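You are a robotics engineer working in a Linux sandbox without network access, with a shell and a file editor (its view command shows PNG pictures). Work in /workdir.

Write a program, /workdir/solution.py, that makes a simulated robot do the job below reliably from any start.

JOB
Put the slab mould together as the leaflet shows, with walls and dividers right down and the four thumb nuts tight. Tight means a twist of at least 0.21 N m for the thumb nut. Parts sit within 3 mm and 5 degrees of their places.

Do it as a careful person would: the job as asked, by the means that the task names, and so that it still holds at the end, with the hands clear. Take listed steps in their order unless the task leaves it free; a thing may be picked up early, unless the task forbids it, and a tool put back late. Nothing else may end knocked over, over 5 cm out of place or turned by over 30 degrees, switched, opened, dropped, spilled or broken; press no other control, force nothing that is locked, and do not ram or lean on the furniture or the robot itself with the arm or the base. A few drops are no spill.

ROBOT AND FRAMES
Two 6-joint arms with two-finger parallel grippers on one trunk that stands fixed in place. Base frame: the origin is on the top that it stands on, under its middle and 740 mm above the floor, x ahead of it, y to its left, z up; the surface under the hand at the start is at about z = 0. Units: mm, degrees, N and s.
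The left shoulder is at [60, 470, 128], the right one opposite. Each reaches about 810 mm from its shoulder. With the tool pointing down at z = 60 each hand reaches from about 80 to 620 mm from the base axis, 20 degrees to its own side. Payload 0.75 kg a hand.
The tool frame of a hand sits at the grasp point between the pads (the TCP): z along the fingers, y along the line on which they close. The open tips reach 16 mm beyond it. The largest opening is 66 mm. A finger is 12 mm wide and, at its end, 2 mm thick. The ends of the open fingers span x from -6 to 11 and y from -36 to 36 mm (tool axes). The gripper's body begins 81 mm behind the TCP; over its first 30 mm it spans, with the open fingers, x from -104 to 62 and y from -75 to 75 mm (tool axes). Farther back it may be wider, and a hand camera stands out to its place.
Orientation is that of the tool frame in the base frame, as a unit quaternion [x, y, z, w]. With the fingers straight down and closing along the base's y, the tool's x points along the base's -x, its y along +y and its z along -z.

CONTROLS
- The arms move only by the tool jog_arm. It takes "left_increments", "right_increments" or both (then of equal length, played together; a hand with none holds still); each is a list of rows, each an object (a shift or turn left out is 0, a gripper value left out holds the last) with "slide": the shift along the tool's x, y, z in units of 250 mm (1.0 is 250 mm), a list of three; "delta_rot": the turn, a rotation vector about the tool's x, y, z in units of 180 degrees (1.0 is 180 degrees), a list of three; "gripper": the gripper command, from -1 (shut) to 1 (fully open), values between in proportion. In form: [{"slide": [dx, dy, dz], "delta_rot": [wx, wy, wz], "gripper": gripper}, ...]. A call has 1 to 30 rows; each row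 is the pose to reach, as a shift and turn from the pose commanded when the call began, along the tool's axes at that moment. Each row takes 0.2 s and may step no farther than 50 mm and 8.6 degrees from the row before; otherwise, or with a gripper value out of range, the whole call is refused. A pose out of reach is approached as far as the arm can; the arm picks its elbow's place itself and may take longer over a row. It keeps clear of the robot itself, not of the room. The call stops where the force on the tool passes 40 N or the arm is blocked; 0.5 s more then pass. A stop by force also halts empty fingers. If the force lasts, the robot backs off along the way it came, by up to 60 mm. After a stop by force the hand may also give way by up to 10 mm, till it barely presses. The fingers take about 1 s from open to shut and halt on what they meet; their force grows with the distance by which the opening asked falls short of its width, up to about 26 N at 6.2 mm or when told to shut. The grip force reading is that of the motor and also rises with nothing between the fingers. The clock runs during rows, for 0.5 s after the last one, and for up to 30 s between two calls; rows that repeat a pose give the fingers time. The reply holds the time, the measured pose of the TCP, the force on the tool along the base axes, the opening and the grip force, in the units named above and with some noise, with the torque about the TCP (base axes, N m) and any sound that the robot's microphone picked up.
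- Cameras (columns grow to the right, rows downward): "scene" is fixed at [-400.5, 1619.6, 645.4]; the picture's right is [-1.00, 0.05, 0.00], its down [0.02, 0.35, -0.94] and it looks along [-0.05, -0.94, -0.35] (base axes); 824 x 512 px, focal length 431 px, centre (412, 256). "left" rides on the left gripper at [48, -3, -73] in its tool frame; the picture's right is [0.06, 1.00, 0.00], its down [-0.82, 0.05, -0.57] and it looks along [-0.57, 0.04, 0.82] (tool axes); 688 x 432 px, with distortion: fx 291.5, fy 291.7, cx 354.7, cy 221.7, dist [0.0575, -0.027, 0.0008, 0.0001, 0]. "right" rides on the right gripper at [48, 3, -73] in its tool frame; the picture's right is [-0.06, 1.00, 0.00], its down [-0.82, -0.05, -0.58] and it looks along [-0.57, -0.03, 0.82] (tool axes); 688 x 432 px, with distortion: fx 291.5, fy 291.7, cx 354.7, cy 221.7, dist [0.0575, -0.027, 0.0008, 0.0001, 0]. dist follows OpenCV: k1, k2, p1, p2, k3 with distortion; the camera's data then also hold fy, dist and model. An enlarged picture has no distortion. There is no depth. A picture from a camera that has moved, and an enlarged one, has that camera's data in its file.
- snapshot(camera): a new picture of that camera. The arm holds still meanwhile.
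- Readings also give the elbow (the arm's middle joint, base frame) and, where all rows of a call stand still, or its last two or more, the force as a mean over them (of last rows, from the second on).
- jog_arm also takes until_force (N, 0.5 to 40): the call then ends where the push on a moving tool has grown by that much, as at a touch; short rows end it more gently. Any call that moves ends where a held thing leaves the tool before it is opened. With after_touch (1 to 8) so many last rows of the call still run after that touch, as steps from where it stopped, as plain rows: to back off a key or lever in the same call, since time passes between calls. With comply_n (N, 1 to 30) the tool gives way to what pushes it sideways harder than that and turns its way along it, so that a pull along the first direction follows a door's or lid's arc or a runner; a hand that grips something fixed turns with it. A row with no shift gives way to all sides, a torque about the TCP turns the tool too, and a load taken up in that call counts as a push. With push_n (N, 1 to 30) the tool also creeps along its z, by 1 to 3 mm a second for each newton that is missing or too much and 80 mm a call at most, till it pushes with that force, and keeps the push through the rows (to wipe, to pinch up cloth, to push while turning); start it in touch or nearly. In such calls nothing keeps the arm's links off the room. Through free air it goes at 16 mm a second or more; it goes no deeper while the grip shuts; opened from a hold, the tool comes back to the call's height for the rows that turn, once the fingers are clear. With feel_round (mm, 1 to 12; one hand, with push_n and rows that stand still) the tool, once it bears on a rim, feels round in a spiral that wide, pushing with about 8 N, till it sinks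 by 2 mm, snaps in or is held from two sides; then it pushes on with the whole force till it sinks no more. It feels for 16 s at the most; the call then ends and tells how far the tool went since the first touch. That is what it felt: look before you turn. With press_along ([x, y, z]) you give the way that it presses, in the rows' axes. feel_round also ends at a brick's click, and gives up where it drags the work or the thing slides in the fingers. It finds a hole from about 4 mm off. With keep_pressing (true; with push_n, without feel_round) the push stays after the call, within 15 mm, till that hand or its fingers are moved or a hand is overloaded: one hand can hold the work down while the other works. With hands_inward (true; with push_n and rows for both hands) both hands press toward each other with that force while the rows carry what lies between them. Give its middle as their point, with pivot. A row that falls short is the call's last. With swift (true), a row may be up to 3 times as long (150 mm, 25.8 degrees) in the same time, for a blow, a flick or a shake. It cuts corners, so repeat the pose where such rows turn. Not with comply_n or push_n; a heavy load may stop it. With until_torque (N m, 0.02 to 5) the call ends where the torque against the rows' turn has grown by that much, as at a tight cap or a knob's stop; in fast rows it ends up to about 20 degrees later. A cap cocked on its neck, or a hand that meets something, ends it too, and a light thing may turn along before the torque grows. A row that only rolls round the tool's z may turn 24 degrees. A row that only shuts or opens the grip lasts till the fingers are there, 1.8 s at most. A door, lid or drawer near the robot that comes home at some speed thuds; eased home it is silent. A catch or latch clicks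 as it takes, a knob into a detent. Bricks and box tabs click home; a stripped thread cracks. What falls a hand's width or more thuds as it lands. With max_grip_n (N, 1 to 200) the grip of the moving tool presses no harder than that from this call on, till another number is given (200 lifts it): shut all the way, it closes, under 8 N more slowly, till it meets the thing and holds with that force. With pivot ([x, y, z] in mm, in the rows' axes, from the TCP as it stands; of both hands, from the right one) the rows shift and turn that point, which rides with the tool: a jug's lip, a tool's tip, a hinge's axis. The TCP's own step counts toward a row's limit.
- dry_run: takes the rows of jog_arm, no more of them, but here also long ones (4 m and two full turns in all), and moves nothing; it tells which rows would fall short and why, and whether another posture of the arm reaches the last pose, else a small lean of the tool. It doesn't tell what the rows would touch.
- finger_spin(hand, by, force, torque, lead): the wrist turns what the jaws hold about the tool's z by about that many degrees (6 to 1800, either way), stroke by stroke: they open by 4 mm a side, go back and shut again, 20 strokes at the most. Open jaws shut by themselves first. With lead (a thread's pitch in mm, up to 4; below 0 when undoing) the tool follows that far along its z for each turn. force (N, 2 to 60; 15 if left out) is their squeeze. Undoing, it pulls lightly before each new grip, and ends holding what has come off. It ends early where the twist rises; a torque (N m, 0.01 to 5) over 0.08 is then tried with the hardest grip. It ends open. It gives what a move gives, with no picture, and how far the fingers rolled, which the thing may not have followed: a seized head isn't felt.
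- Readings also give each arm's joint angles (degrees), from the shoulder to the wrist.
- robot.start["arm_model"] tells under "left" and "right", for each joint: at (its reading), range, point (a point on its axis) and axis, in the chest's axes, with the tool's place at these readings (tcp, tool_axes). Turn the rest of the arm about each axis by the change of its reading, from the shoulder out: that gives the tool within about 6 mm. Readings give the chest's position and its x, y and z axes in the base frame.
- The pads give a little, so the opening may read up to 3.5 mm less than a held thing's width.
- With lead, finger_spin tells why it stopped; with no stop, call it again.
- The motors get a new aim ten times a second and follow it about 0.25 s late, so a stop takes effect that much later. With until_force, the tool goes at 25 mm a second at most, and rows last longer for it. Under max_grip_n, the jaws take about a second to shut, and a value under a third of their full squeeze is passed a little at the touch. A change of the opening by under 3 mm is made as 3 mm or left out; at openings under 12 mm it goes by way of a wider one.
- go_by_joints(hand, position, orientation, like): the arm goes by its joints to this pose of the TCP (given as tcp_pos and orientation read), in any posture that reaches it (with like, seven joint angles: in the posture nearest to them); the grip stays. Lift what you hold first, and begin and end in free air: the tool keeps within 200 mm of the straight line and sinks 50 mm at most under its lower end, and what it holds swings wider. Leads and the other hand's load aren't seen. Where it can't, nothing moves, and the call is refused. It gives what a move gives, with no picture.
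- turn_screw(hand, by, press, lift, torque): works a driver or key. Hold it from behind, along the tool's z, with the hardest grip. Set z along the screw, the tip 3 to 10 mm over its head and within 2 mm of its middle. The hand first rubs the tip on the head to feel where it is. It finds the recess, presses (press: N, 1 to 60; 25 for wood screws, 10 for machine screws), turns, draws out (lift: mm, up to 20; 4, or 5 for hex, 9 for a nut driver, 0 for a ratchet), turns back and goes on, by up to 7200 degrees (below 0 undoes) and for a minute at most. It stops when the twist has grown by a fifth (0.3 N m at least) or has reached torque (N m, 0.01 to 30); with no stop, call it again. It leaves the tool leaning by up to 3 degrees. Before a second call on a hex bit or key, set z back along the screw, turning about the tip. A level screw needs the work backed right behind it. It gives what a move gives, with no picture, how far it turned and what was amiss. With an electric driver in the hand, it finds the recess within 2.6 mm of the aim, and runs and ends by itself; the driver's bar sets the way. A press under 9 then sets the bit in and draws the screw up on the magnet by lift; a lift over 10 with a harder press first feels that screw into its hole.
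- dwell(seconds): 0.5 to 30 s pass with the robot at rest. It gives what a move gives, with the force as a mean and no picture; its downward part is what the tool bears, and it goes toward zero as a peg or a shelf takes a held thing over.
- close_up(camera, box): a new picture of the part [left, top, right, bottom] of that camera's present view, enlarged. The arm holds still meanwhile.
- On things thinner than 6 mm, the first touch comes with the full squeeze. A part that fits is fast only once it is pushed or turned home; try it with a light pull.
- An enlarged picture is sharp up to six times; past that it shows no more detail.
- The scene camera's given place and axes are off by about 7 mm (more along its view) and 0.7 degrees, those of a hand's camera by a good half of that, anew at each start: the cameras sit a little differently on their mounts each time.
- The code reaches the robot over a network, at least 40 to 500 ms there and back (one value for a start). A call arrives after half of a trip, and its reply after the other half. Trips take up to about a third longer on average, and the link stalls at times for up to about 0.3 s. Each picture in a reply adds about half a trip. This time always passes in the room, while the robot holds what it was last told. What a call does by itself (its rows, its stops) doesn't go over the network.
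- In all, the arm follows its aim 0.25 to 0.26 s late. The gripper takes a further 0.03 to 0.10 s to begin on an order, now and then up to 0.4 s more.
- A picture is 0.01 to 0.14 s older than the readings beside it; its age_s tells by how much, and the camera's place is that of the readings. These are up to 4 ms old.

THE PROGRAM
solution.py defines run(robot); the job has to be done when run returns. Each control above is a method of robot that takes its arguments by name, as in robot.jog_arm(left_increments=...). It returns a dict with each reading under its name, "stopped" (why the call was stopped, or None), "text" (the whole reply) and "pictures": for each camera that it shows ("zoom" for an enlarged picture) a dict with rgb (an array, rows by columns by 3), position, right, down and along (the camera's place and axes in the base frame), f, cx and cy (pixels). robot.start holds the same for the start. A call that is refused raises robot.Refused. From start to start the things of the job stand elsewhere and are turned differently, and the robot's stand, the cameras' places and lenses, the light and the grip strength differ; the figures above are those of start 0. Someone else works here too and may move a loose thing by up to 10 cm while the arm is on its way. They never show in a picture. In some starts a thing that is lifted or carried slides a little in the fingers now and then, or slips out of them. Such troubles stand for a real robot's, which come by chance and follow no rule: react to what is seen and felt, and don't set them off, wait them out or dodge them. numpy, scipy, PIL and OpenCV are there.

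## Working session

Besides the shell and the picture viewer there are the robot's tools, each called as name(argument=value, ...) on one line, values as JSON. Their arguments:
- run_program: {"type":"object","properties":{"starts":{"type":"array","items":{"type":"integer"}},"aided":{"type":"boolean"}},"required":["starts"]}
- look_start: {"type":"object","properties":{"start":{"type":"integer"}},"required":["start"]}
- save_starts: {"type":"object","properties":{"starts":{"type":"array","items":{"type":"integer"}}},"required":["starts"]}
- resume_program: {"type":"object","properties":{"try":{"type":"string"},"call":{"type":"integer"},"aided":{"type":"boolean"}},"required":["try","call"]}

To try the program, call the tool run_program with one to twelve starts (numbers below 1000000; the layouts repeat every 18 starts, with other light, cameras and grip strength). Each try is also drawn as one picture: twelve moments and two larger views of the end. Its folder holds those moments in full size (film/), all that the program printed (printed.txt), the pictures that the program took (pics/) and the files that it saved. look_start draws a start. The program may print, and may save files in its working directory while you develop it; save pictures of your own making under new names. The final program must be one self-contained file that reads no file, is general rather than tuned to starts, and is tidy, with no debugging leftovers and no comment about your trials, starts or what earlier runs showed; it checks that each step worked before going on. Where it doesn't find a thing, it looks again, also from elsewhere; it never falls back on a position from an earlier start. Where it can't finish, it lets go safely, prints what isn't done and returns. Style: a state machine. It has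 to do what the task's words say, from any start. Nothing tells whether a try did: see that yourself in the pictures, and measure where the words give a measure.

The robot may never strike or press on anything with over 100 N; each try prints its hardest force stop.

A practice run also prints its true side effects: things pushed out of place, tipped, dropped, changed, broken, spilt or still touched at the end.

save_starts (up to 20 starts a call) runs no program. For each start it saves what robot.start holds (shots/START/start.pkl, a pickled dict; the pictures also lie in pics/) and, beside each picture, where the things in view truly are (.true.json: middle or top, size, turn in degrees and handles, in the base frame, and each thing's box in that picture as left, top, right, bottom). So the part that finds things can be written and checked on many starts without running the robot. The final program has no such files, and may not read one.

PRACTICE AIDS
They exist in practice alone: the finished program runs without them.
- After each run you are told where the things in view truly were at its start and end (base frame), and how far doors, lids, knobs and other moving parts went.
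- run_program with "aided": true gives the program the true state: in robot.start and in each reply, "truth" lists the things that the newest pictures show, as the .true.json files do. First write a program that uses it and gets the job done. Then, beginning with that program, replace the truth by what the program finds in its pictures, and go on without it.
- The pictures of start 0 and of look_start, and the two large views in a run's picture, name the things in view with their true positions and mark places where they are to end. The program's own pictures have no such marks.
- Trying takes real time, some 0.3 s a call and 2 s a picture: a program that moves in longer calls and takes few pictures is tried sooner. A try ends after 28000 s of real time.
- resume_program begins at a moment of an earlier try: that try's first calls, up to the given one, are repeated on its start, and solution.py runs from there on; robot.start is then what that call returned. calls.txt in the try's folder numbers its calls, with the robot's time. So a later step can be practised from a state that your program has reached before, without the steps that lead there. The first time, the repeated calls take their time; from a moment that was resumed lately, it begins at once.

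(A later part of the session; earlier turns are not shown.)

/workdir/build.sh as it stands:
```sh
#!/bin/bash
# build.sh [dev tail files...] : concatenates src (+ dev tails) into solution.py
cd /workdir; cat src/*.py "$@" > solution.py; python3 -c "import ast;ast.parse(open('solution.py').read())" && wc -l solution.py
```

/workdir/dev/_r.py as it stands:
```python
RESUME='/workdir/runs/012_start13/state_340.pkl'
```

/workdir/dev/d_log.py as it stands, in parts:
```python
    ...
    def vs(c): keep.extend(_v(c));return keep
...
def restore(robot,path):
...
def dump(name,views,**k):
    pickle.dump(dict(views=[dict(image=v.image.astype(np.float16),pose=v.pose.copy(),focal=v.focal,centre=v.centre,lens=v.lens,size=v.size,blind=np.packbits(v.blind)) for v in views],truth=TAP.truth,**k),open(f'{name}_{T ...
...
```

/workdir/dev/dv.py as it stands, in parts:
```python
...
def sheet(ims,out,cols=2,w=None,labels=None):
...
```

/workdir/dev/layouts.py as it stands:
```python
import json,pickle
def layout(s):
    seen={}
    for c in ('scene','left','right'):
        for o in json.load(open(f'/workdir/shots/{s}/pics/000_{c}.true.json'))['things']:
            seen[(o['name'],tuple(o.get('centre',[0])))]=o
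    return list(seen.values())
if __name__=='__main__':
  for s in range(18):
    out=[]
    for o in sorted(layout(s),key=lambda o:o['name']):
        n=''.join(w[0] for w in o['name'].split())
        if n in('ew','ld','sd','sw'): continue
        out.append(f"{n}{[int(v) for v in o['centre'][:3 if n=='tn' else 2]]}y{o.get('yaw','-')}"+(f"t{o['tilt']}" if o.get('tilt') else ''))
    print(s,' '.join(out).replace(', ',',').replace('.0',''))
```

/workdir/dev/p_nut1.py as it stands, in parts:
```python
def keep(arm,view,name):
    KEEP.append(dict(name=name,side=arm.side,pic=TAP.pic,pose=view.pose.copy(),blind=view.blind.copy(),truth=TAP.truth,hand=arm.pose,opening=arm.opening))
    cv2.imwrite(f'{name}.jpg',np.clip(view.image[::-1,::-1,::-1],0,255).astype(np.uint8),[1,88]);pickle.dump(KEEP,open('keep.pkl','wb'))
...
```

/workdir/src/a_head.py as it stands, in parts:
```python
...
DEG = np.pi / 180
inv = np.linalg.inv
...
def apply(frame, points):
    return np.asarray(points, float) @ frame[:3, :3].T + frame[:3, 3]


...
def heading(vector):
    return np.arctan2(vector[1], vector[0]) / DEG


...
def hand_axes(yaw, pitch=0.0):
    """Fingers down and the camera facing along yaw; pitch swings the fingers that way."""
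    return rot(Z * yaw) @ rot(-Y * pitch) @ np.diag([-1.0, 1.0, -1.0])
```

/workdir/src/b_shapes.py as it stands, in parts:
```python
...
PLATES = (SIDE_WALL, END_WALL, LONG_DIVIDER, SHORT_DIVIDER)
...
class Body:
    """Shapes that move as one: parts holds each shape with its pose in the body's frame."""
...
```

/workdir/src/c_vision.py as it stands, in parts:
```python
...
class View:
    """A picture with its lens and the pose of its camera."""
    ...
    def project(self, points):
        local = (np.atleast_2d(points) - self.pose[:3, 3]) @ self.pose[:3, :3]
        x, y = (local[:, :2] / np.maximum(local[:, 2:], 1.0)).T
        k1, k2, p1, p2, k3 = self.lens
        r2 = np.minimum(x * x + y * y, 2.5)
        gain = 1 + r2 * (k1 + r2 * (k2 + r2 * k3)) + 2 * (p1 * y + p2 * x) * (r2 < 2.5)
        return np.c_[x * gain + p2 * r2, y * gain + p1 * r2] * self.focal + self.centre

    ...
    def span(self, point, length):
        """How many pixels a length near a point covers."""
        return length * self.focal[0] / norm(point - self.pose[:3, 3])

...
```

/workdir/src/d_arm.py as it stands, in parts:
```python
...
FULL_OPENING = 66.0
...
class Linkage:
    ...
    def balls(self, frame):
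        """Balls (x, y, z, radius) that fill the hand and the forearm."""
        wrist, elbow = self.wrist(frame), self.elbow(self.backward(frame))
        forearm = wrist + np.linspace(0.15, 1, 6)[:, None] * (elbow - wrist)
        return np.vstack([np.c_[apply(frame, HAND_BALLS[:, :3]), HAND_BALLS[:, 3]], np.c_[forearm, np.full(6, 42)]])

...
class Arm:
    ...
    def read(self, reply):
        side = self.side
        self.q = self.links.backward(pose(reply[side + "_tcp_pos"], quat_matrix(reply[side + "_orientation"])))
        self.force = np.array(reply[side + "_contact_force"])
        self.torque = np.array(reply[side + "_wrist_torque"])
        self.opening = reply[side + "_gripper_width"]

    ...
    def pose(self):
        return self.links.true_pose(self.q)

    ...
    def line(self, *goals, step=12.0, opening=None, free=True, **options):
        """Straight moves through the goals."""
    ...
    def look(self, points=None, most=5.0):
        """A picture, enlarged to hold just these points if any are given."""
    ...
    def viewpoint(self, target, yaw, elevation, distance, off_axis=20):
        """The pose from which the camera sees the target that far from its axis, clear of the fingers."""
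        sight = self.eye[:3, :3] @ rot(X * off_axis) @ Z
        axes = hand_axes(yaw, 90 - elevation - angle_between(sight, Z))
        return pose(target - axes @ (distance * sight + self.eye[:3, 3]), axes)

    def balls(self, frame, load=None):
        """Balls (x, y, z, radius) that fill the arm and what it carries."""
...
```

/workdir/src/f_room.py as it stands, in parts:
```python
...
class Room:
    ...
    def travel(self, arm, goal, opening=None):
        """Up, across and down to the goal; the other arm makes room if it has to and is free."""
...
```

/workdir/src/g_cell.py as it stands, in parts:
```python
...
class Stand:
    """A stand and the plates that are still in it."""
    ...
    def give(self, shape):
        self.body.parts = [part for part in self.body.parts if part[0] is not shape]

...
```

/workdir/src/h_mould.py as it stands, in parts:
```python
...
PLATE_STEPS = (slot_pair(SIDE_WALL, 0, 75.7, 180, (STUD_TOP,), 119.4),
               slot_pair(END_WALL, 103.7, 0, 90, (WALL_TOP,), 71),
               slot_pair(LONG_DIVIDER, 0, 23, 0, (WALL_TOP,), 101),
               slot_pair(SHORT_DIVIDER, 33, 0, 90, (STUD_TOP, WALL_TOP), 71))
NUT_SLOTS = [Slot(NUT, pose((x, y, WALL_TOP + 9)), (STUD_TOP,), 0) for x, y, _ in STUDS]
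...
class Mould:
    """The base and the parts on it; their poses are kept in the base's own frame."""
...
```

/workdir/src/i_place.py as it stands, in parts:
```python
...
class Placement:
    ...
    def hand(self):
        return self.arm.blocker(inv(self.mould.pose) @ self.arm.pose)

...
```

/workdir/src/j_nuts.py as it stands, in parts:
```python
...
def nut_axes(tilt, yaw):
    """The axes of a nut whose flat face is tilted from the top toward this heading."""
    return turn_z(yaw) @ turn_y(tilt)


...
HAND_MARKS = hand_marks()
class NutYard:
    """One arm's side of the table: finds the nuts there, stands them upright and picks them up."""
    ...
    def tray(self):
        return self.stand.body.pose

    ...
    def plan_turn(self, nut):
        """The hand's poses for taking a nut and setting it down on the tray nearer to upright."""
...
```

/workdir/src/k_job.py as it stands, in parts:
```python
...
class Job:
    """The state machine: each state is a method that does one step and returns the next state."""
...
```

View /workdir/v/a.png

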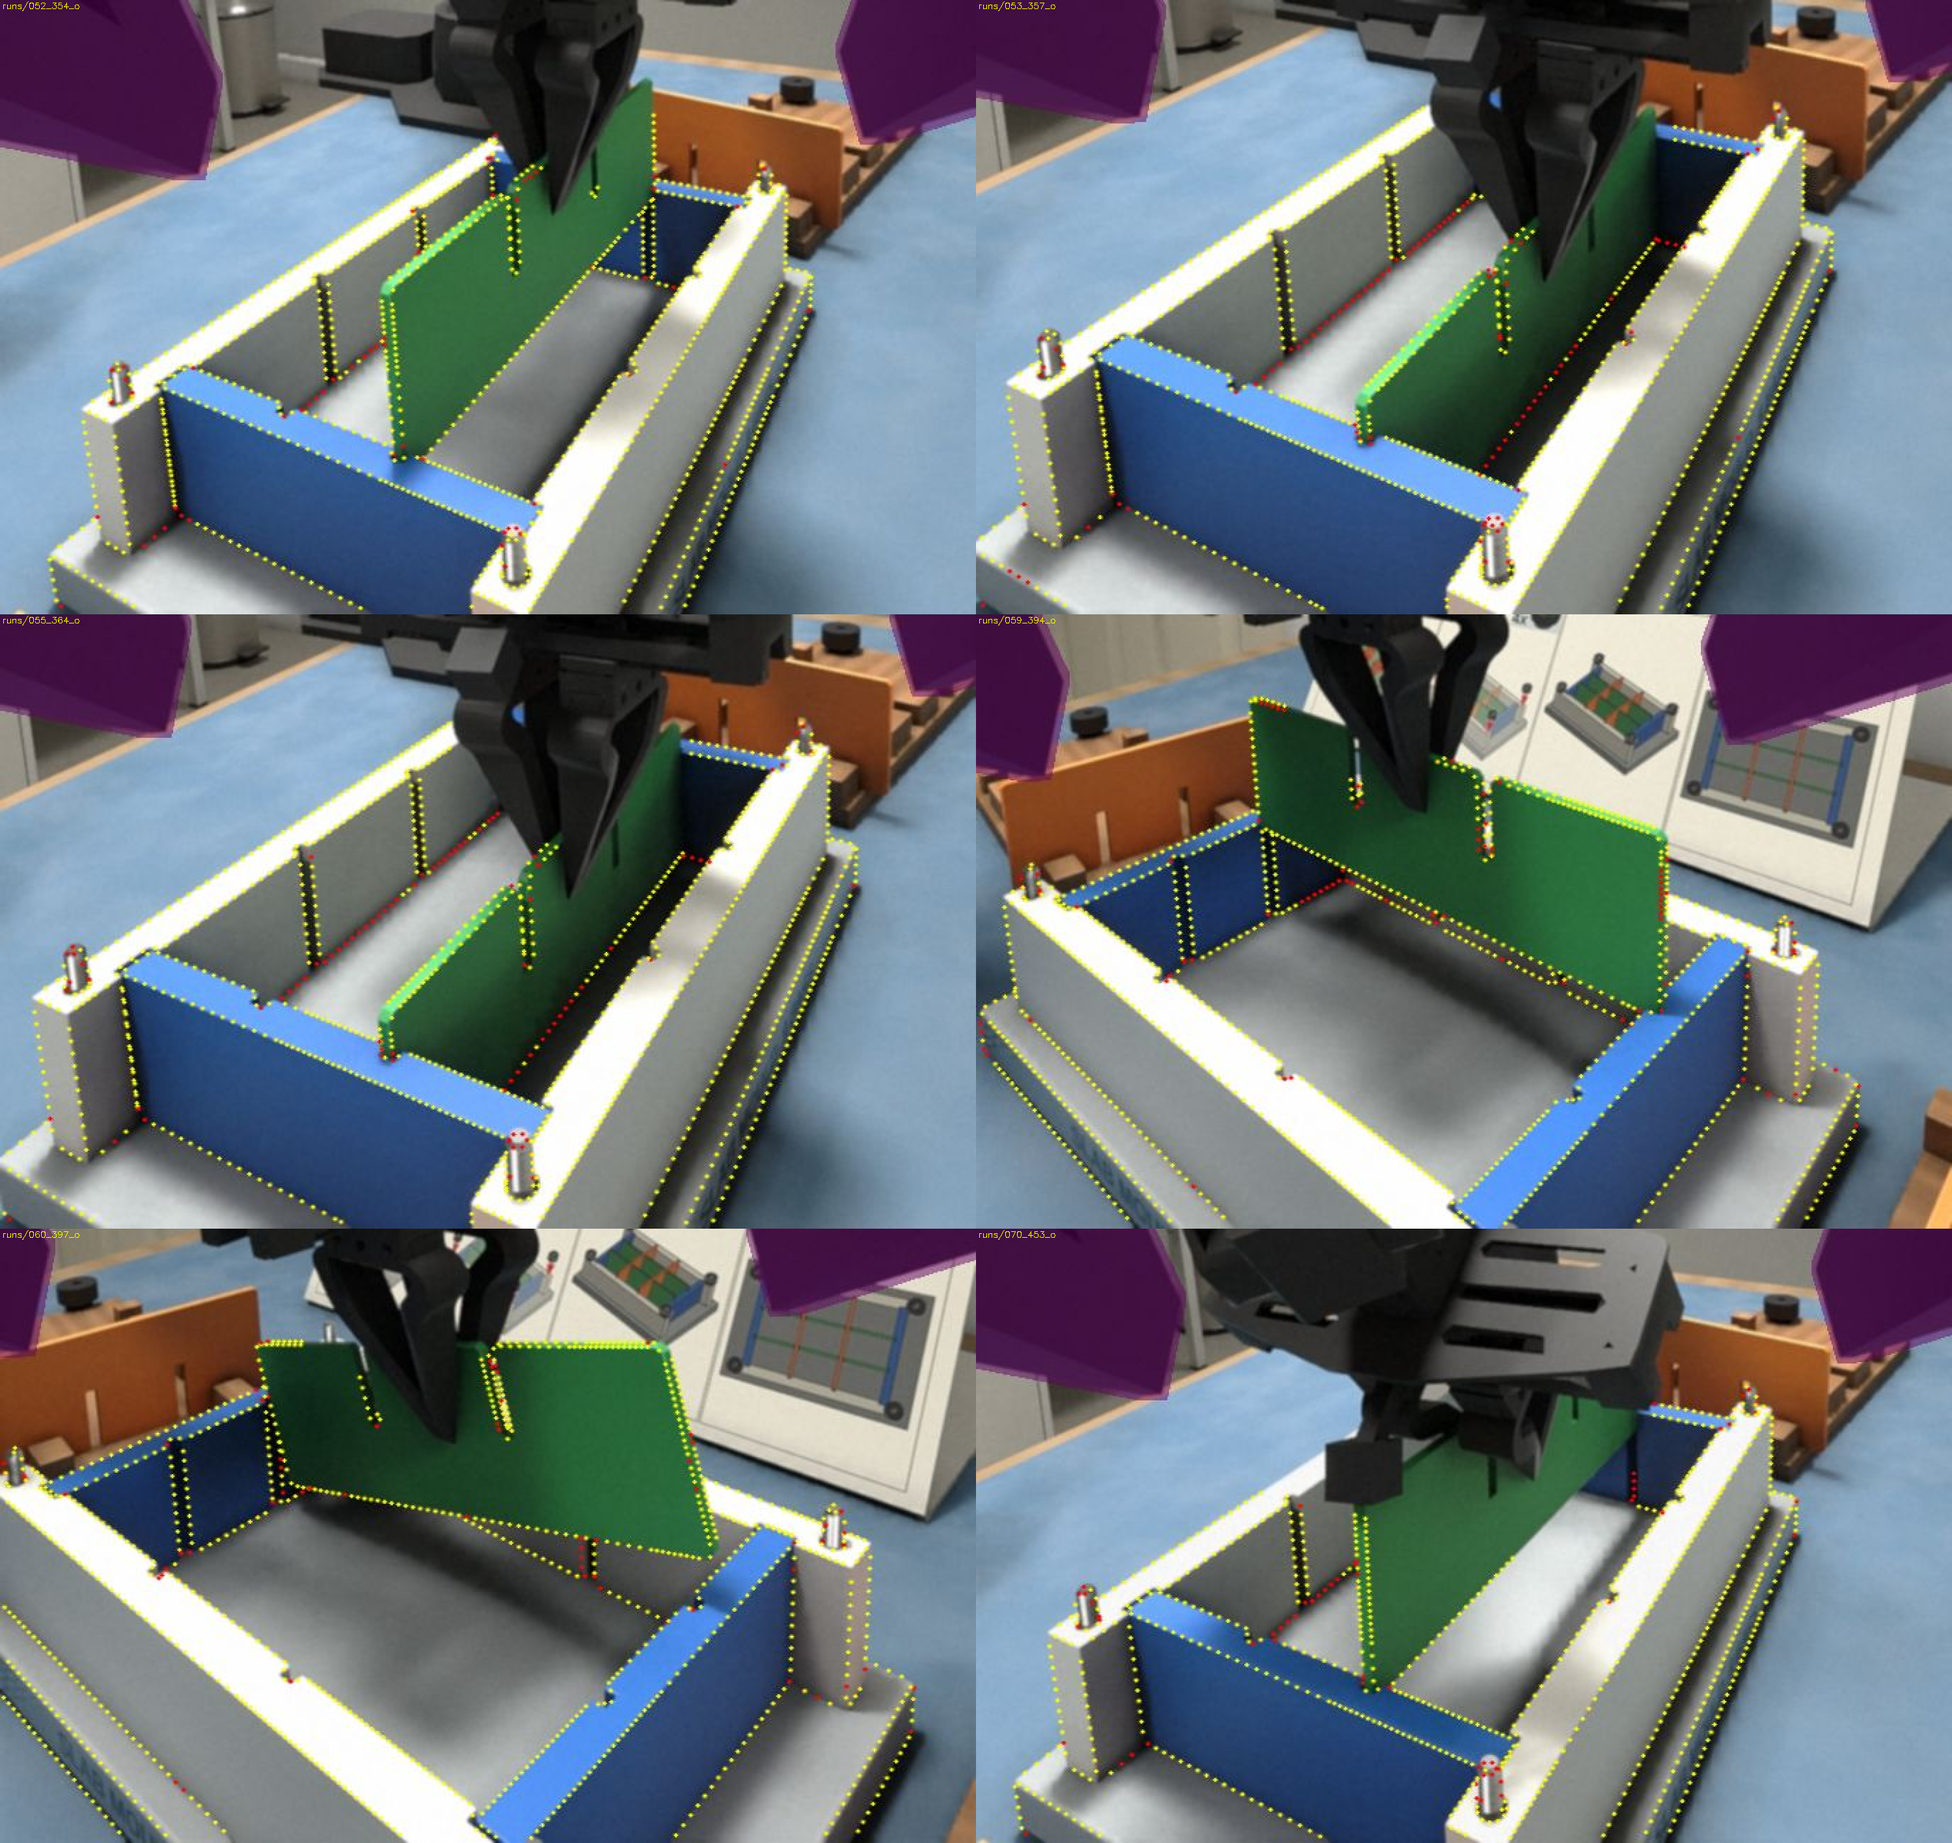

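```bash
cd /workdir && grep -n -B9 -A6 "STOP" runs/018_start11/log.txt | cut -c1-170 | grep -v stroke | head -24; echo ......; grep -B7 -A5 TROUBLE runs/018_start11/log.txt | cut -c1-170; echo ...... 14; grep -B8 -A8 TROUBLE runs/018_start14/log.txt | cut -c1-170
```

```text
15- 146  obs2 s0.97 -0.5 -0.2 20.4 | -0.5 -0.1 20.2 Fz -4 su 0.2 -0.5 -0.3 -0.2 -0.2
16- 146 == choose left side wall call 79
17- 146 == pick_plate right side wall call 79
18- 159 == carry right side wall call 88
19- 166  obs1 s0.98 0.8 -3.8 100.0 | 0.7 -1.7 101.2 Fz -6 su 1.9 -1.4 -0.5 -0.6 1.4
20- 166 == insert_plate right side wall call 91
21- 172  obs2 s0.97 1.0 0.4 88.4 | 1.0 -1.1 89.9 Fz -4 su -0.3 0.1 -1.1 0.5 0.0
22- 178  steer -0.49 -0.07 -0.00 -0.21 h 7.8 in 4
23- 181  obs1 s0.96 0.8 0.5 75.1 | 0.8 0.4 74.5 Fz -0 su 0.2 0.1 0.2 -0.1 -0.1
24: 184  STOP right stopped in row 8 (right hand): the force on the tool passed its limit at 44 N (the readings are from after the stop); the commanded pose is now the me
25- 184  obs1 s0.97 -0.7 -0.7 58.4 | -0.7 -0.7 55.7 Fz -10 su -1.0 -0.3 0.2 3.4 -0.7
26- 187  obs1 s0.97 1.0 0.7 23.2 | 1.0 1.0 24.2 Fz 4 su 0.9 -0.1 -0.0 -0.4 0.1
27- 188  wiggle 1.0
28- 192  obs1 s0.89 -0.2 0.0 20.3 | -0.2 0.6 20.6 Fz 3 su -0.1 0.0 0.3 0.3 -0.3
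29- 192 == release_plate right side wall call 110
30- 200  obs2 s0.93 -0.6 0.2 20.1 | -0.6 0.2 20.0 Fz -5 su -0.4 0.2 -0.4 -0.2 -0.6
--
162- 880  off 0.0 -0.0 at 357.9 101.9
164- 894  follow 22 s0.87 -0.2 -1.6
165- 898  follow 24 s0.85 -0.1 1.7
166- 898  off 0.2 0.4 at 357.6 102.0
168- 914  follow 23 s0.84 -0.3 -1.6
169- 918  follow 26 s0.79 -0.1 1.6
170- 918  off 0.7 0.1 at 357.2 102.0
......
 547 == pick_plate right short divider call 326
 563 == carry right short divider call 335
 571  obs1 s0.88 0.5 -0.4 99.6 | 0.5 0.1 101.2 Fz -5 su 0.9 0.0 0.8 -0.6 0.0
 571 == insert_plate right short divider call 338
 579  obs2 s0.86 0.3 0.1 89.1 | 0.3 0.3 88.1 Fz -1 su 0.6 -0.5 -0.6 -0.4 0.0
 588  steer 0.30 0.36 0.00 0.42 h 8.6 in 6
 592  obs1 s0.86 -0.2 0.7 76.3 | -0.2 1.0 76.8 Fz 2 su -0.1 0.0 -0.1 0.2 0.2
 594 TROUBLE Lost('the short divider is not seen where it should be') ['insert_plate:2094', 'enter:1542', '<genexpr>:1542', 'sink:1535', '_observe:2187', 'observe:1502']
 594 == carry right short divider call 354
 602  obs1 s0.89 -0.7 1.6 101.7 | -0.7 1.9 101.2 Fz 5 su 0.1 0.2 0.6 0.1 -0.2
 602 == insert_plate right short divider call 358
 612  obs2 s0.87 -1.5 -0.1 91.5 | -1.5 -0.1 89.9 Fz -0 su 0.2 -0.2 -0.1 0.2 0.3
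 628  steer -0.24 0.82 0.00 0.18 h 9.1 in 10
...... 14
 825  follow 15 s0.78 0.4 -0.9
 828  follow 17 s0.75 -0.2 -0.1
 830  follow 18 s0.76 -0.4 -0.0
 834  took pitch -30 yaw 93 off 0.3 -0.0 0.6 w 26.1
 854  read 25 s0.89 283 -222 21 t0 h0 [([278.0, -226.0, 21.0], 0)]
 854 == pick_nut right thumb nut call 508
 859  follow 28 s0.98 0.3 -2.9
 862  follow FAIL -9 []
 862 TROUBLE Lost('the nut is not where it was') ['pick_nut:2115', 'pick:1836', 'take:2270', 'take:1806', 'follow_nut:2265', 'follow_nut:1673']
 862 == find_nut right thumb nut call 514
 877  read 26 s0.87 273 -295 21 t0 h0 [([268.0, -298.0, 21.0], 0)]
 877 == pick_nut right thumb nut call 521
 882  follow 26 s0.96 0.7 0.0
 886  follow 22 s0.95 0.3 -0.0
 886  steer -0.00 -0.11 -0.00 0.02 h 7.4 in 0
 888  follow 19 s0.92 -0.2 -0.2
 892  took pitch -0 yaw 30 off -0.2 0.0 -0.7 w 26.1
```

```bash
cd /workdir && grep -n "" runs/018_start3/log.txt | grep -v -e stroke -e " off " -e obs -e steer | sed -n '8,16p;50,200p' | cut -c1-200
```

```text
16: 139 == choose left side wall call 73
17: 139 == pick_plate right side wall call 73
18: 158  STOP right stopped in row 8 (right hand): the held thing left the tool; the commanded pose is now the measured one 276 -268 149 []
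19: 158 TROUBLE Slipped('a part slipped out of the fingers') ['pick_plate:2083', 'rise:1060', 'line:725', 'follow:706', 'play:691']
20: 158 == pick_plate right side wall call 82
21: 172 == carry right side wall call 91
23: 181 == insert_plate right side wall call 94
29: 212 == release_plate right side wall call 114
31: 220 == choose right side wall call 119
119: 659 == find_nut left thumb nut call 372
120: 678  read 24 s0.84 287 447 21 t0 h0 [([282.0, 449.0, 21.0], 0)]
121: 678 == pick_nut left thumb nut call 379
122: 685  follow 23 s0.76 -0.1 -0.5
123: 689  follow 15 s0.87 -0.2 0.1
125: 698  follow 12 s0.79 0.0 -0.0
127: 703 == carry left thumb nut call 393
129: 712 == start_nut left thumb nut call 396
134: 755  follow 14 s0.88 0.7 1.9
135: 760  follow 19 s0.91 -0.4 1.1
139: 785  follow 15 s0.87 0.4 1.4
140: 790  follow 20 s0.95 0.0 0.7
144: 813  follow 18 s0.81 0.2 -0.0
145: 818  follow 20 s0.91 0.1 0.9
149: 839  follow 19 s0.91 -0.3 -0.6
150: 843  follow 19 s0.92 0.1 0.7
154: 867  follow 20 s0.89 0.3 -0.1
155: 872  follow 20 s0.92 0.2 0.6
159: 897  follow 18 s0.87 -0.0 -0.8
160: 901  follow 18 s0.89 -0.2 0.9
164: 927  follow 20 s0.84 -0.0 -0.2
165: 931  follow 19 s0.87 0.1 0.3
168: 942  STOP left stopped in row 12 (left hand): the torque grew by the amount asked; the commanded pose is now the measured one 140 182 91 []
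170: 942 == tighten_nut left thumb nut call 498
171: 949  tighten 0.50 in 6 grip 22.5
172: 949 == check_nut left thumb nut call 504
173: 955  inspect 0.6 [([136.0, 182.0, 79.0], 0)]
174: 955 == choose left thumb nut call 508
175: 955 == find_nut right thumb nut call 508
176: 969  read 13 s0.22 312 -321 21 t0 h0 [([312.0, -320.0, 21.0], 0)]
177: 969 == pick_nut right thumb nut call 514
178: 976  follow 30 s0.94 1.7 -1.4
179: 980  follow 22 s0.92 -0.6 -0.2
181: 991  follow 18 s0.86 -0.0 0.3
183: 996 == carry right thumb nut call 529
185:1008 == start_nut right thumb nut call 533
190:1049  follow 8 s0.71 -0.9 0.2
191:1054  follow 18 s0.81 -1.9 -1.7
194:1073  follow 19 s0.74 1.8 2.0
195:1077  follow 19 s0.81 -2.1 -1.8
198:1096  follow 18 s0.72 1.9 1.6
199:1101  follow 18 s0.82 -1.9 -1.8
203:1121  follow 20 s0.78 2.2 2.1
204:1125  follow 17 s0.73 -2.2 -2.4
208:1148  follow 19 s0.71 2.2 1.8
209:1152  follow 17 s0.75 -2.3 -1.9
213:1171  follow 18 s0.77 2.3 2.3
214:1176  follow 18 s0.77 -2.1 -2.4
217:1194  follow 17 s0.71 1.8 1.9
218:1198  follow 17 s0.73 -2.4 -1.9
220:1205  STOP right stopped in row 10 (right hand): the torque grew by the amount asked; the commanded pose is now the measured one 153 -57 93 []
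222:1205 == tighten_nut right thumb nut call 621
223:1210  tighten 0.37 in 5 grip 22.4
224:1210 == check_nut right thumb nut call 626
225:1217  inspect 0.0 [([152.0, -56.0, 79.0], 0)]
226:1217 == choose right thumb nut call 630
227:1217 == find_nut left thumb nut call 630
228:1232  read 16 s0.77 205 465 14 t89 h160 [([199.0, 466.0, 14.0], 90)]
229:1232 == turn_nut left thumb nut call 636
230:1238  follow 15 s0.65 -0.6 -0.2
231:1242  follow 10 s0.72 -0.2 0.1
232:1245  follow 12 s0.74 0.3 0.0
233:1248  follow 10 s0.56 -0.2 0.3
234:1250  follow 8 s0.69 0.3 -0.3
236:1277  read 13 s0.57 287 364 26 t90 h91 [([282.0, 366.0, 26.0], 90)]
237:1277 == turn_nut left thumb nut call 662
238:1286  follow 25 s0.81 -0.6 -0.3
239:1290  follow 21 s0.89 -0.2 0.2
240:1292  follow 20 s0.85 0.1 -0.7
242:1305  STOP left stopped in row 4 (left hand): the force on the tool passed its limit at 52 N (the readings are from after the stop); the commanded pose is now the measured one 296 271 71 []
243:1308  STOP left stopped in row 12 (left hand): the force on the tool passed its limit at 40 N (the readings are from after the stop); the commanded pose is now the measured one 298 270 71 []
244:1320  read FAIL -0 297 280 58 []
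245:1320 TROUBLE Lost('no nut is seen there') ['turn_nut:2111', 'examine:1740', 'read_nut:2260', 'read_nut:1659']
246:1320 == find_nut left thumb nut call 682
247:1342  read FAIL 2 241 365 21 []
248:1351  read FAIL 3 338 386 14 []
249:1365  read FAIL 2 332 369 21 []
250:1374  read FAIL 4 238 305 14 []
251:1382  read FAIL 3 237 269 21 []
252:1401  read FAIL 1 589 329 21 []
253:1416  read FAIL -13 13 266 14 []
254:1425  read FAIL -12 -31 273 14 []
255:1434  read FAIL -7 53 343 14 []
256:1460  read FAIL 1 135 146 14 []
257:1470  read FAIL 0 221 209 14 []
258:1478  read FAIL 10 302 220 14 [([299.0, 226.0, 18.0], 136)]
259:1487  read FAIL 7 337 319 14 []
260:1497  read FAIL -0 156 205 14 []
261:1510  read FAIL 6 520 306 14 []
262:1525  read FAIL 2 96 107 21 []
263:1534 TROUBLE Trouble('the left hand finds no nut') ['find_nut:2107', 'search:1732']
264:1534 == find_nut left thumb nut call 770
265:1555  read FAIL 5 242 313 21 []
266:1564  read FAIL 2 241 365 21 []
267:1572  read FAIL 3 337 395 14 []
268:1586  read FAIL 6 341 361 14 []
269:1595  read FAIL 3 237 271 21 []
270:1618  read FAIL -13 13 264 14 []
271:1626  read FAIL -13 -30 264 14 []
272:1635  read FAIL -8 54 341 14 []
273:1662  read FAIL 0 304 167 14 []
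274:1670  read FAIL 0 221 209 14 []
275:1679  read FAIL 10 304 216 14 [([299.0, 226.0, 18.0], 136)]
276:1688  read FAIL 2 135 146 14 []
277:1697  read FAIL 0 145 207 14 []
278:1706  read FAIL 7 335 318 14 []
279:1720  read FAIL 7 522 307 14 []
280:1730  read FAIL -1 312 143 14 []
281:1747  read FAIL 3 98 108 14 []
282:1756 TROUBLE Trouble('the left hand finds no nut') ['find_nut:2107', 'search:1732']
283:1756 == find_nut left thumb nut call 862
284:1778  read FAIL 4 242 313 21 []
285:1786  read FAIL 2 242 365 21 []
286:1795  read FAIL 4 335 369 21 []
287:1808  read FAIL 5 239 265 14 []
288:1836  read FAIL -14 13 262 14 []
289:1844  read FAIL -7 53 340 14 []
290:1877  read FAIL 2 259 215 14 []
291:1885  read FAIL -2 200 207 14 []
292:1894  read FAIL 1 138 146 14 []
293:1903  read FAIL 9 304 221 14 [([299.0, 226.0, 18.0], 136)]
294:1912  read FAIL 0 139 203 14 []
295:1922  read FAIL 7 338 318 14 []
296:1936  read FAIL 7 520 307 14 []
297:1944  read FAIL 1 519 157 21 []
298:1954  read FAIL -0 303 163 21 []
299:1967  read FAIL 0 97 110 21 []
300:1976 TROUBLE Trouble('the left hand finds no nut') ['find_nut:2107', 'search:1732']
301:1976 == find_nut left thumb nut call 952
302:1998  read FAIL 5 241 313 21 []
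303:2007  read FAIL 5 335 367 21 []
304:2016  read FAIL 2 241 365 21 []
305:2030  read FAIL 3 237 269 21 []
306:2057  read FAIL -13 11 262 14 []
307:2086  read FAIL -0 312 167 14 []
308:2094  read FAIL 9 306 218 14 [([299.0, 226.0, 18.0], 136)]
309:2103  read FAIL 0 140 146 14 []
310:2112  read FAIL -0 222 209 14 []
311:2121  read FAIL -3 186 207 14 []
312:2130  read FAIL 6 334 320 21 []
313:2144  read FAIL 7 524 306 14 []
314:2158  read FAIL 1 154 199 21 []
315:2167  read FAIL 1 96 107 21 []
316:2180 TROUBLE Trouble('the left hand finds no nut') ['find_nut:2107', 'search:1732']
317:2180 == find_nut left thumb nut call 1034
318:2202  read FAIL 6 242 313 21 []
319:2211  read FAIL 2 240 365 21 []
320:2220  read FAIL 2 336 395 14 []
321:2234  read FAIL 3 331 367 21 []
322:2244  read FAIL 4 237 270 21 []
323:2266  read FAIL -13 13 264 14 []
```

```bash
cd /workdir && cat dev/dv.py | head -40; cat dev/t_turn.py | head -40; ls runs/018_start3/*.pkl | tr '\n' ' ' | cut -c1-600; cat dev/dbg.py | head -30
```

```text
import os
os.environ['OPENBLAS_NUM_THREADS']='1'
import glob,pickle,time,sys
for _f in sorted(glob.glob('/workdir/src/*.py')): exec(compile(open(_f).read(),_f,'exec'))
np.set_printoptions(suppress=True,linewidth=200,precision=2)
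def campose(p):
    U,_,V=np.linalg.svd(np.array([p['right'],p['down'],p['along']]).T);return pose(p['position'],U@V)
def draw(view,bodies,scene=None,scale=1,flip=True):
    im=np.clip(view.image[...,::-1],0,255).astype(np.uint8).copy()
    im[view.blind>0]=im[view.blind>0]//2+np.array([50,0,50],np.uint8)
    im=cv2.resize(im,None,fx=scale,fy=scale,interpolation=cv2.INTER_CUBIC)
    for b in bodies:
        t=Trace(view,b,scene or bodies,4,5)
        if not t.count: continue
        o,w=t.peaks();ok=((abs(o)<0.6+t.spread[:,None])&(w>0.25)).any(1)
        for p,k in zip(t.pixels,ok): cv2.circle(im,tuple(((p+.5)*scale*16-8).astype(int)),14,(0,255,255) if k else (0,0,255),-1,cv2.LINE_AA,4)
    return im[::-1,::-1].copy() if flip else im
def sheet(ims,out,cols=2,w=None,labels=None):
    if w: ims=[cv2.resize(i,(w,int(i.shape[0]*w/i.shape[1])),interpolation=cv2.INTER_AREA) for i in ims]
    h=max(i.shape[0] for i in ims);w=max(i.shape[1] for i in ims)
    M=np.zeros(((len(ims)+cols-1)//cols*h,cols*w,3),np.uint8)
    for k,i in enumerate(ims):
        i=i.copy()
        if labels: cv2.putText(i,str(labels[k]),(3,14),0,0.5,(0,255,0),1)
        M[k//cols*h:k//cols*h+i.shape[0],k%cols*w:k%cols*w+i.shape[1]]=i
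    cv2.imwrite(out,M)
SH={s.name:s for s in PLATES}
def truth_bodies(tr):
    out={}
    for o in tr:
        c=o['centre']
        if o['name']=='mould base': out['base']=Body(flat_pose(c[0],c[1],0,o['yaw']),BASE)
    for sg,h in((1,'left'),(-1,'right')):
        ps=[o for o in tr if o['name'] in SH and o['centre'][1]*sg>0]
        if not ps: continue
        a=[o for o in ps if o['name']=='side wall'][0]
        b=Body(flat_pose(*a['centre'][:2],0,a['yaw']))
        b.parts=[(s,pose((0,y,12+s.size[2]/2))) for s,y in zip(PLATES,(0,51,95,135))];out[h]=b
    return out
exec(open('/workdir/dev/dv.py').read());exec(open('/workdir/dev/layouts.py').read().split("if __name__")[0])
class R: pass
for s in range(18):
    r=R();r.start=pickle.load(open(f'shots/{s}/start.pkl','rb'));room=Room(r);L=layout(s)
    for arm in room.arms:
        st=[o for o in L if o['name']=='plate stand' and o['centre'][1]*arm.sign>0][0]
        yard=NutYard(room,arm,Stand(flat_pose(*st['centre'][:2],0,st['yaw']+90+(180 if arm.sign>0 else 0))))
        for o in L:
            if o['name']=='thumb nut' and o['centre'][1]*arm.sign>0 and o['tilt']:
              for flip in (0,180)[:1+(o['tilt']<170)]:
                nut=pose(o['centre'],nut_axes(o['tilt'],o['yaw']-90+flip));t=time.time();out=[]
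                _b=NutYard.best
                def b(plans): plans=list(plans);out.append('c%.1f'%min(plans,key=first)[0]);return _b(plans)
                yard.best=b
                for k in range(4):
                    h,p=yard.plan_turn(nut);nut=p@inv(h)@nut;tl=tilt_of(nut);out.append('%.0f>%.0f t%.0f;'%(np.arcsin(-h[2,0])/DEG,np.arcsin(-p[2,0])/DEG,tl))
                    tl=min((0,90,180),key=lambda x:abs(x-tl));nut=pose(nut[:3,3],nut_axes(tl,heading(nut[:3,2])))
                    if not tl: break
                print(s,arm.side[0],o['centre'],o['tilt'],*out,'%.1fs'%(time.time()-t))
runs/018_start3/read_1003.pkl runs/018_start3/read_1007.pkl runs/018_start3/read_1011.pkl runs/018_start3/read_1015.pkl runs/018_start3/read_1021.pkl runs/018_start3/read_1027.pkl runs/018_start3/read_1031.pkl runs/018_start3/read_1043.pkl runs/018_start3/read_1047.pkl runs/018_start3/read_1051.pkl runs/018_start3/read_1057.pkl runs/018_start3/read_1061.pkl runs/018_start3/read_1070.pkl runs/018_start3/read_1074.pkl runs/018_start3/read_1084.pkl runs/018_start3/read_1111.pkl runs/018_start3/read_1115.pkl runs/018_start3/read_1119.pkl runs/018_start3/read_1125.pkl runs/018_start3/read_1129.pkl 


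# ======== dev only
import os, pickle, time, traceback
np.set_printoptions(suppress=True,linewidth=200,precision=2)
_src=open('/workdir/dev/dv.py').read()
exec(_src[_src.index('def campose'):])
class Tap:
    """wraps robot: remembers clock, truth, last reply"""
    def __init__(s,r): s.r=r;s.start=r.start;s.Refused=r.Refused;s.clock=0;s.truth=r.start.get('truth');s.n=0;s.last=None;s.pic=None
    def __getattr__(s,k):
        f=getattr(s.r,k)
        def g(**a):
            r=f(**a);s.n+=1;s.clock=r.get('clock',s.clock);s.last=r
            if r.get('truth'): s.truth=r['truth']
            if r.get('pictures'): s.pic=next(iter(r['pictures'].values()))
            return r
        return g
def true_of(tap,name): return [o for o in tap.truth if o['name']==name]
```

```bash
cd /workdir && cat > dev/off.py <<'E'
exec(open('/workdir/dev/dv.py').read())
class R: pass
def load_state(path):
    d=pickle.load(open(path,'rb'));r=R();r.start=d['start'];job=Job(r);slots=[s for p in PLATE_STEPS for s in p]+NUT_SLOTS;job.stands={}
    for a,e,(T,left) in zip(job.room.arms,d['arms'],d['stands']):
        a.aim,a.rest_lag,a.eye,a.links.errors=e['aim'],e['rest_lag'],e['eye'],e['errors'];job.stands[a]=Stand(T)
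        for i,s in enumerate(PLATES):
            if i not in left: job.stands[a].give(s)
    job.room.leaflet,job.origin,job.mould=d['leaflet'],d['origin'],Mould(d['mould'])
    for i,T in d['parts'].items(): job.mould.parts[slots[i]]=Body(T,slots[i].shape)
    return job
def load_views(path):
    d=pickle.load(open(path,'rb'));vs=[]
    for e in d['views']:
        v=View.__new__(View);v.__dict__.update(e);v.image=e['image'].astype(np.float32);v.blind=np.unpackbits(e['blind'])[:v.size.prod()].reshape(v.size[::-1]);vs.append(v)
    return vs,d
E
cat > dev/_t.py <<'E'
exec(open('/workdir/dev/off.py').read())
job=load_state('runs/018_start3/state_630.pkl');arm=job.room.arms[0];y=NutYard(job.room,arm,job.stands[arm])
nut=pose((287,364,26),nut_axes(90,91));h,p=y.plan_turn(nut)
print('mould',job.mould.pose[:2,3],heading(job.mould.pose[:3,0]),'tray',y.tray[:2,3],heading(y.tray[:3,0]))
for f in (h,p): print(f[:3,3],'pitch',np.arcsin(-f[2,0])/DEG,'z axis',f[:3,2],'x',f[:3,0])
print(apply(inv(job.mould.pose),apply(p,HAND_MARKS[:,:3]))[::2].round()[-12:]);print(arm.links.balls(p).round())
E
python3 dev/_t.py; ls runs/018_start3/*_13[0-2]*jpg runs/018_start3/*_12[89]*.jpg; ls runs/018_start3/film; sed -n '/^67[0-9]/p' runs/018_start3/calls.txt
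```

```text
mould [221.85  66.95] 93.9305698712719 tray [285.67 345.05] -177.98400926548857
[286.83 373.56  37.89] pitch 39.99999999999999 z axis [ 0.01 -0.64 -0.77] x [-0.01  0.77 -0.64]
[286.95 308.76  31.85] pitch -45.0 z axis [-0.02  0.71 -0.71] x [-0.02  0.71  0.71]
[[ 187. -110.   47.]
 [ 186. -136.   47.]
 [ 221. -111.   81.]
 [ 220. -137.   81.]
 [ 161. -154.   74.]
 [ 193. -155.  105.]
 [ 218. -101.  107.]
 [ 233. -101.  122.]
 [ 215. -101.  141.]
 [  94. -107.   27.]
 [ 125. -108.   58.]
 [  67. -106.   54.]]
[[287. 305.  35.  24.]
 [318. 278.  64.  32.]
 [258. 276.  64.  32.]
 [331. 241. 101.  38.]
 [247. 238. 101.  38.]
 [288. 278. 126.  27.]
 [291. 205.  76.  36.]
 [292. 179.  54.  34.]
 [291. 206. 134.  45.]
 [292. 167. 173.  45.]
 [272. 193. 205.  42.]
 [250. 222. 241.  42.]
 [228. 251. 276.  42.]
 [206. 279. 312.  42.]
 [184. 308. 348.  42.]
 [162. 337. 384.  42.]]
runs/018_start3/011_130_o.jpg
runs/018_start3/155_1286_follow.jpg
runs/018_start3/156_1290_follow.jpg
runs/018_start3/157_1292_follow.jpg
runs/018_start3/158_1320_readfail.jpg
00_0s.png
01_52s.png
02_140s.png
03_225s.png
04_352s.png
05_540s.png
06_835s.png
07_1030s.png
08_1271s.png
09_1572s.png
10_2158s.png
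11_2512s.png
670 1292.6 s snapshot
671 1294.5 s jog_arm
672 1296.9 s jog_arm
673 1301.8 s jog_arm
674 1303.9 s jog_arm
675 1305.4 s jog_arm
676 1308.5 s jog_arm
677 1310.1 s jog_arm
678 1311.8 s jog_arm
679 1315.0 s jog_arm
```

```bash
cd /workdir && ls runs/018_start1/state_* && cat > dev/p_hand.py <<'E'
def run(robot):
    job=restore(robot,RESUME);room=job.room;L,Rr=room.arms;ims=[];keep=[]
    room.travel(L,L.park,FULL_OPENING)
    for yaw in (0,180,90):
        room.travel(L,pose((300,150,150),hand_axes(yaw if yaw<180 else -150)),48)
        room.travel(Rr,Rr.viewpoint(np.array([300,150,260.]),90,5,330,10),FULL_OPENING)
        v=Rr.look();keep.append(dict(image=v.image.astype(np.uint8),pose=v.pose,focal=v.focal,centre=v.centre,lens=v.lens,hand=L.pose,balls=L.links.balls(L.pose)))
    pickle.dump(keep,open('hand.pkl','wb'))
E
S=$(ls runs/018_start1/state_* | sed 's/.*state_//;s/.pkl//' | sort -n | head -1); echo $S; echo "RESUME='/workdir/runs/018_start1/state_$S.pkl'" > dev/_r.py; ./build.sh dev/dbg.py dev/d_log.py dev/_r.py dev/p_hand.py
```

```text
runs/018_start1/state_108.pkl
runs/018_start1/state_137.pkl
runs/018_start1/state_182.pkl
runs/018_start1/state_221.pkl
runs/018_start1/state_259.pkl
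runs/018_start1/state_308.pkl
runs/018_start1/state_37.pkl
runs/018_start1/state_374.pkl
runs/018_start1/state_496.pkl
runs/018_start1/state_633.pkl
runs/018_start1/state_75.pkl
runs/018_start1/state_768.pkl
runs/018_start1/state_909.pkl
37
2298 solution.py
```

resume_program(try="018_start1", call=37, aided=true)

```text
start 1: the program ran to its end; ended at 112 s after 13 calls; force stops 0; side effects: none; picture: runs/019_start1/film.png
truly, at the start (base frame, mm): mould base middle [291.0, 17.0, 41.0], turned -28.0 degrees; side wall middle [330.0, 352.0, 37.0], turned -180.0 degrees; end wall middle [330.0, 301.0, 37.0], turned -180.0 degrees; long divider middle [330.0, 257.0, 43.0], turned -180.0 degrees; short divider middle [330.0, 217.0, 43.0], turned -180.0 degrees; side wall middle [331.0, -319.0, 37.0], turned -4.0 degrees; end wall middle [335.0, -268.0, 37.0], turned -4.0 degrees; long divider middle [338.0, -224.0, 43.0], turned -4.0 degrees; short divider middle [341.0, -184.0, 43.0], turned -4.0 degrees; thumb nut middle [272.0, 399.0, 21.0], turned 146.0 degrees; thumb nut middle [283.0, -385.0, 21.0], turned 12.0 degrees; thumb nut middle [364.0, 406.0, 21.0], turned 90.0 degrees; thumb nut middle [361.0, -375.0, 21.0], turned 86.0 degrees; plate stand middle [330.0, 308.0, 13.0], turned -90.0 degrees; slab mould leaflet middle [592.0, 57.0, 133.0], turned -90.0 degrees; plate stand middle [334.0, -275.0, 13.0], turned -94.0 degrees
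truly, at the end (base frame, mm): mould base middle [307.0, 36.0, 41.0], turned -19.0 degrees; side wall middle [330.0, 352.0, 37.0], turned -180.0 degrees; end wall middle [330.0, 301.0, 37.0], turned -180.0 degrees; long divider middle [330.0, 257.0, 43.0], turned -180.0 degrees; short divider middle [330.0, 217.0, 43.0], turned -180.0 degrees; side wall middle [331.0, -319.0, 37.0], turned -4.0 degrees; long divider middle [338.0, -224.0, 43.0], turned -4.0 degrees; short divider middle [341.0, -184.0, 43.0], turned -4.0 degrees; thumb nut middle [272.0, 399.0, 21.0], turned 146.0 degrees; thumb nut middle [364.0, 406.0, 21.0], turned 90.0 degrees; plate stand middle [330.0, 308.0, 13.0], turned -90.0 degrees; slab mould leaflet middle [592.0, 57.0, 133.0], turned -90.0 degrees; plate stand middle [334.0, -275.0, 13.0], turned -94.0 degrees
```

```bash
cd /workdir && cat > dev/_t.py <<'E'
exec(open('/workdir/dev/dv.py').read())
ims=[]
for e in pickle.load(open('runs/019_start1/hand.pkl','rb')):
    v=View.__new__(View);v.__dict__.update(e);im=cv2.resize(np.clip(e['image'][...,::-1]*1.5,0,255).astype(np.uint8),None,fx=2,fy=2)
    H=e['hand'];P=lambda p:tuple(((v.project(apply(H,p))[0]+.5)*2).astype(int))
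    for x in range(-200,101,50): cv2.line(im,P((x,0,0)),P((x,0,-250)),(0,255,255),1);cv2.putText(im,str(x),P((x,0,10)),0,.5,(0,0,255),1)
    for z in range(-250,1,50): cv2.line(im,P((-200,0,z)),P((100,0,z)),(0,255,255),1)
    for m in HAND_MARKS: cv2.circle(im,P(m[:3]),3,(0,0,255),-1)
    for b in e['balls'][:11]:
        c=((v.project(b[:3])[0]+.5)*2).astype(int);cv2.circle(im,tuple(c),int(2*v.span(b[:3],b[3])),(0,255,0),1)
    ims.append(im[100:,250:1150])
sheet(ims,'v/a.png',3,660)
E
python3 dev/_t.py
```

```text
(no output)
```

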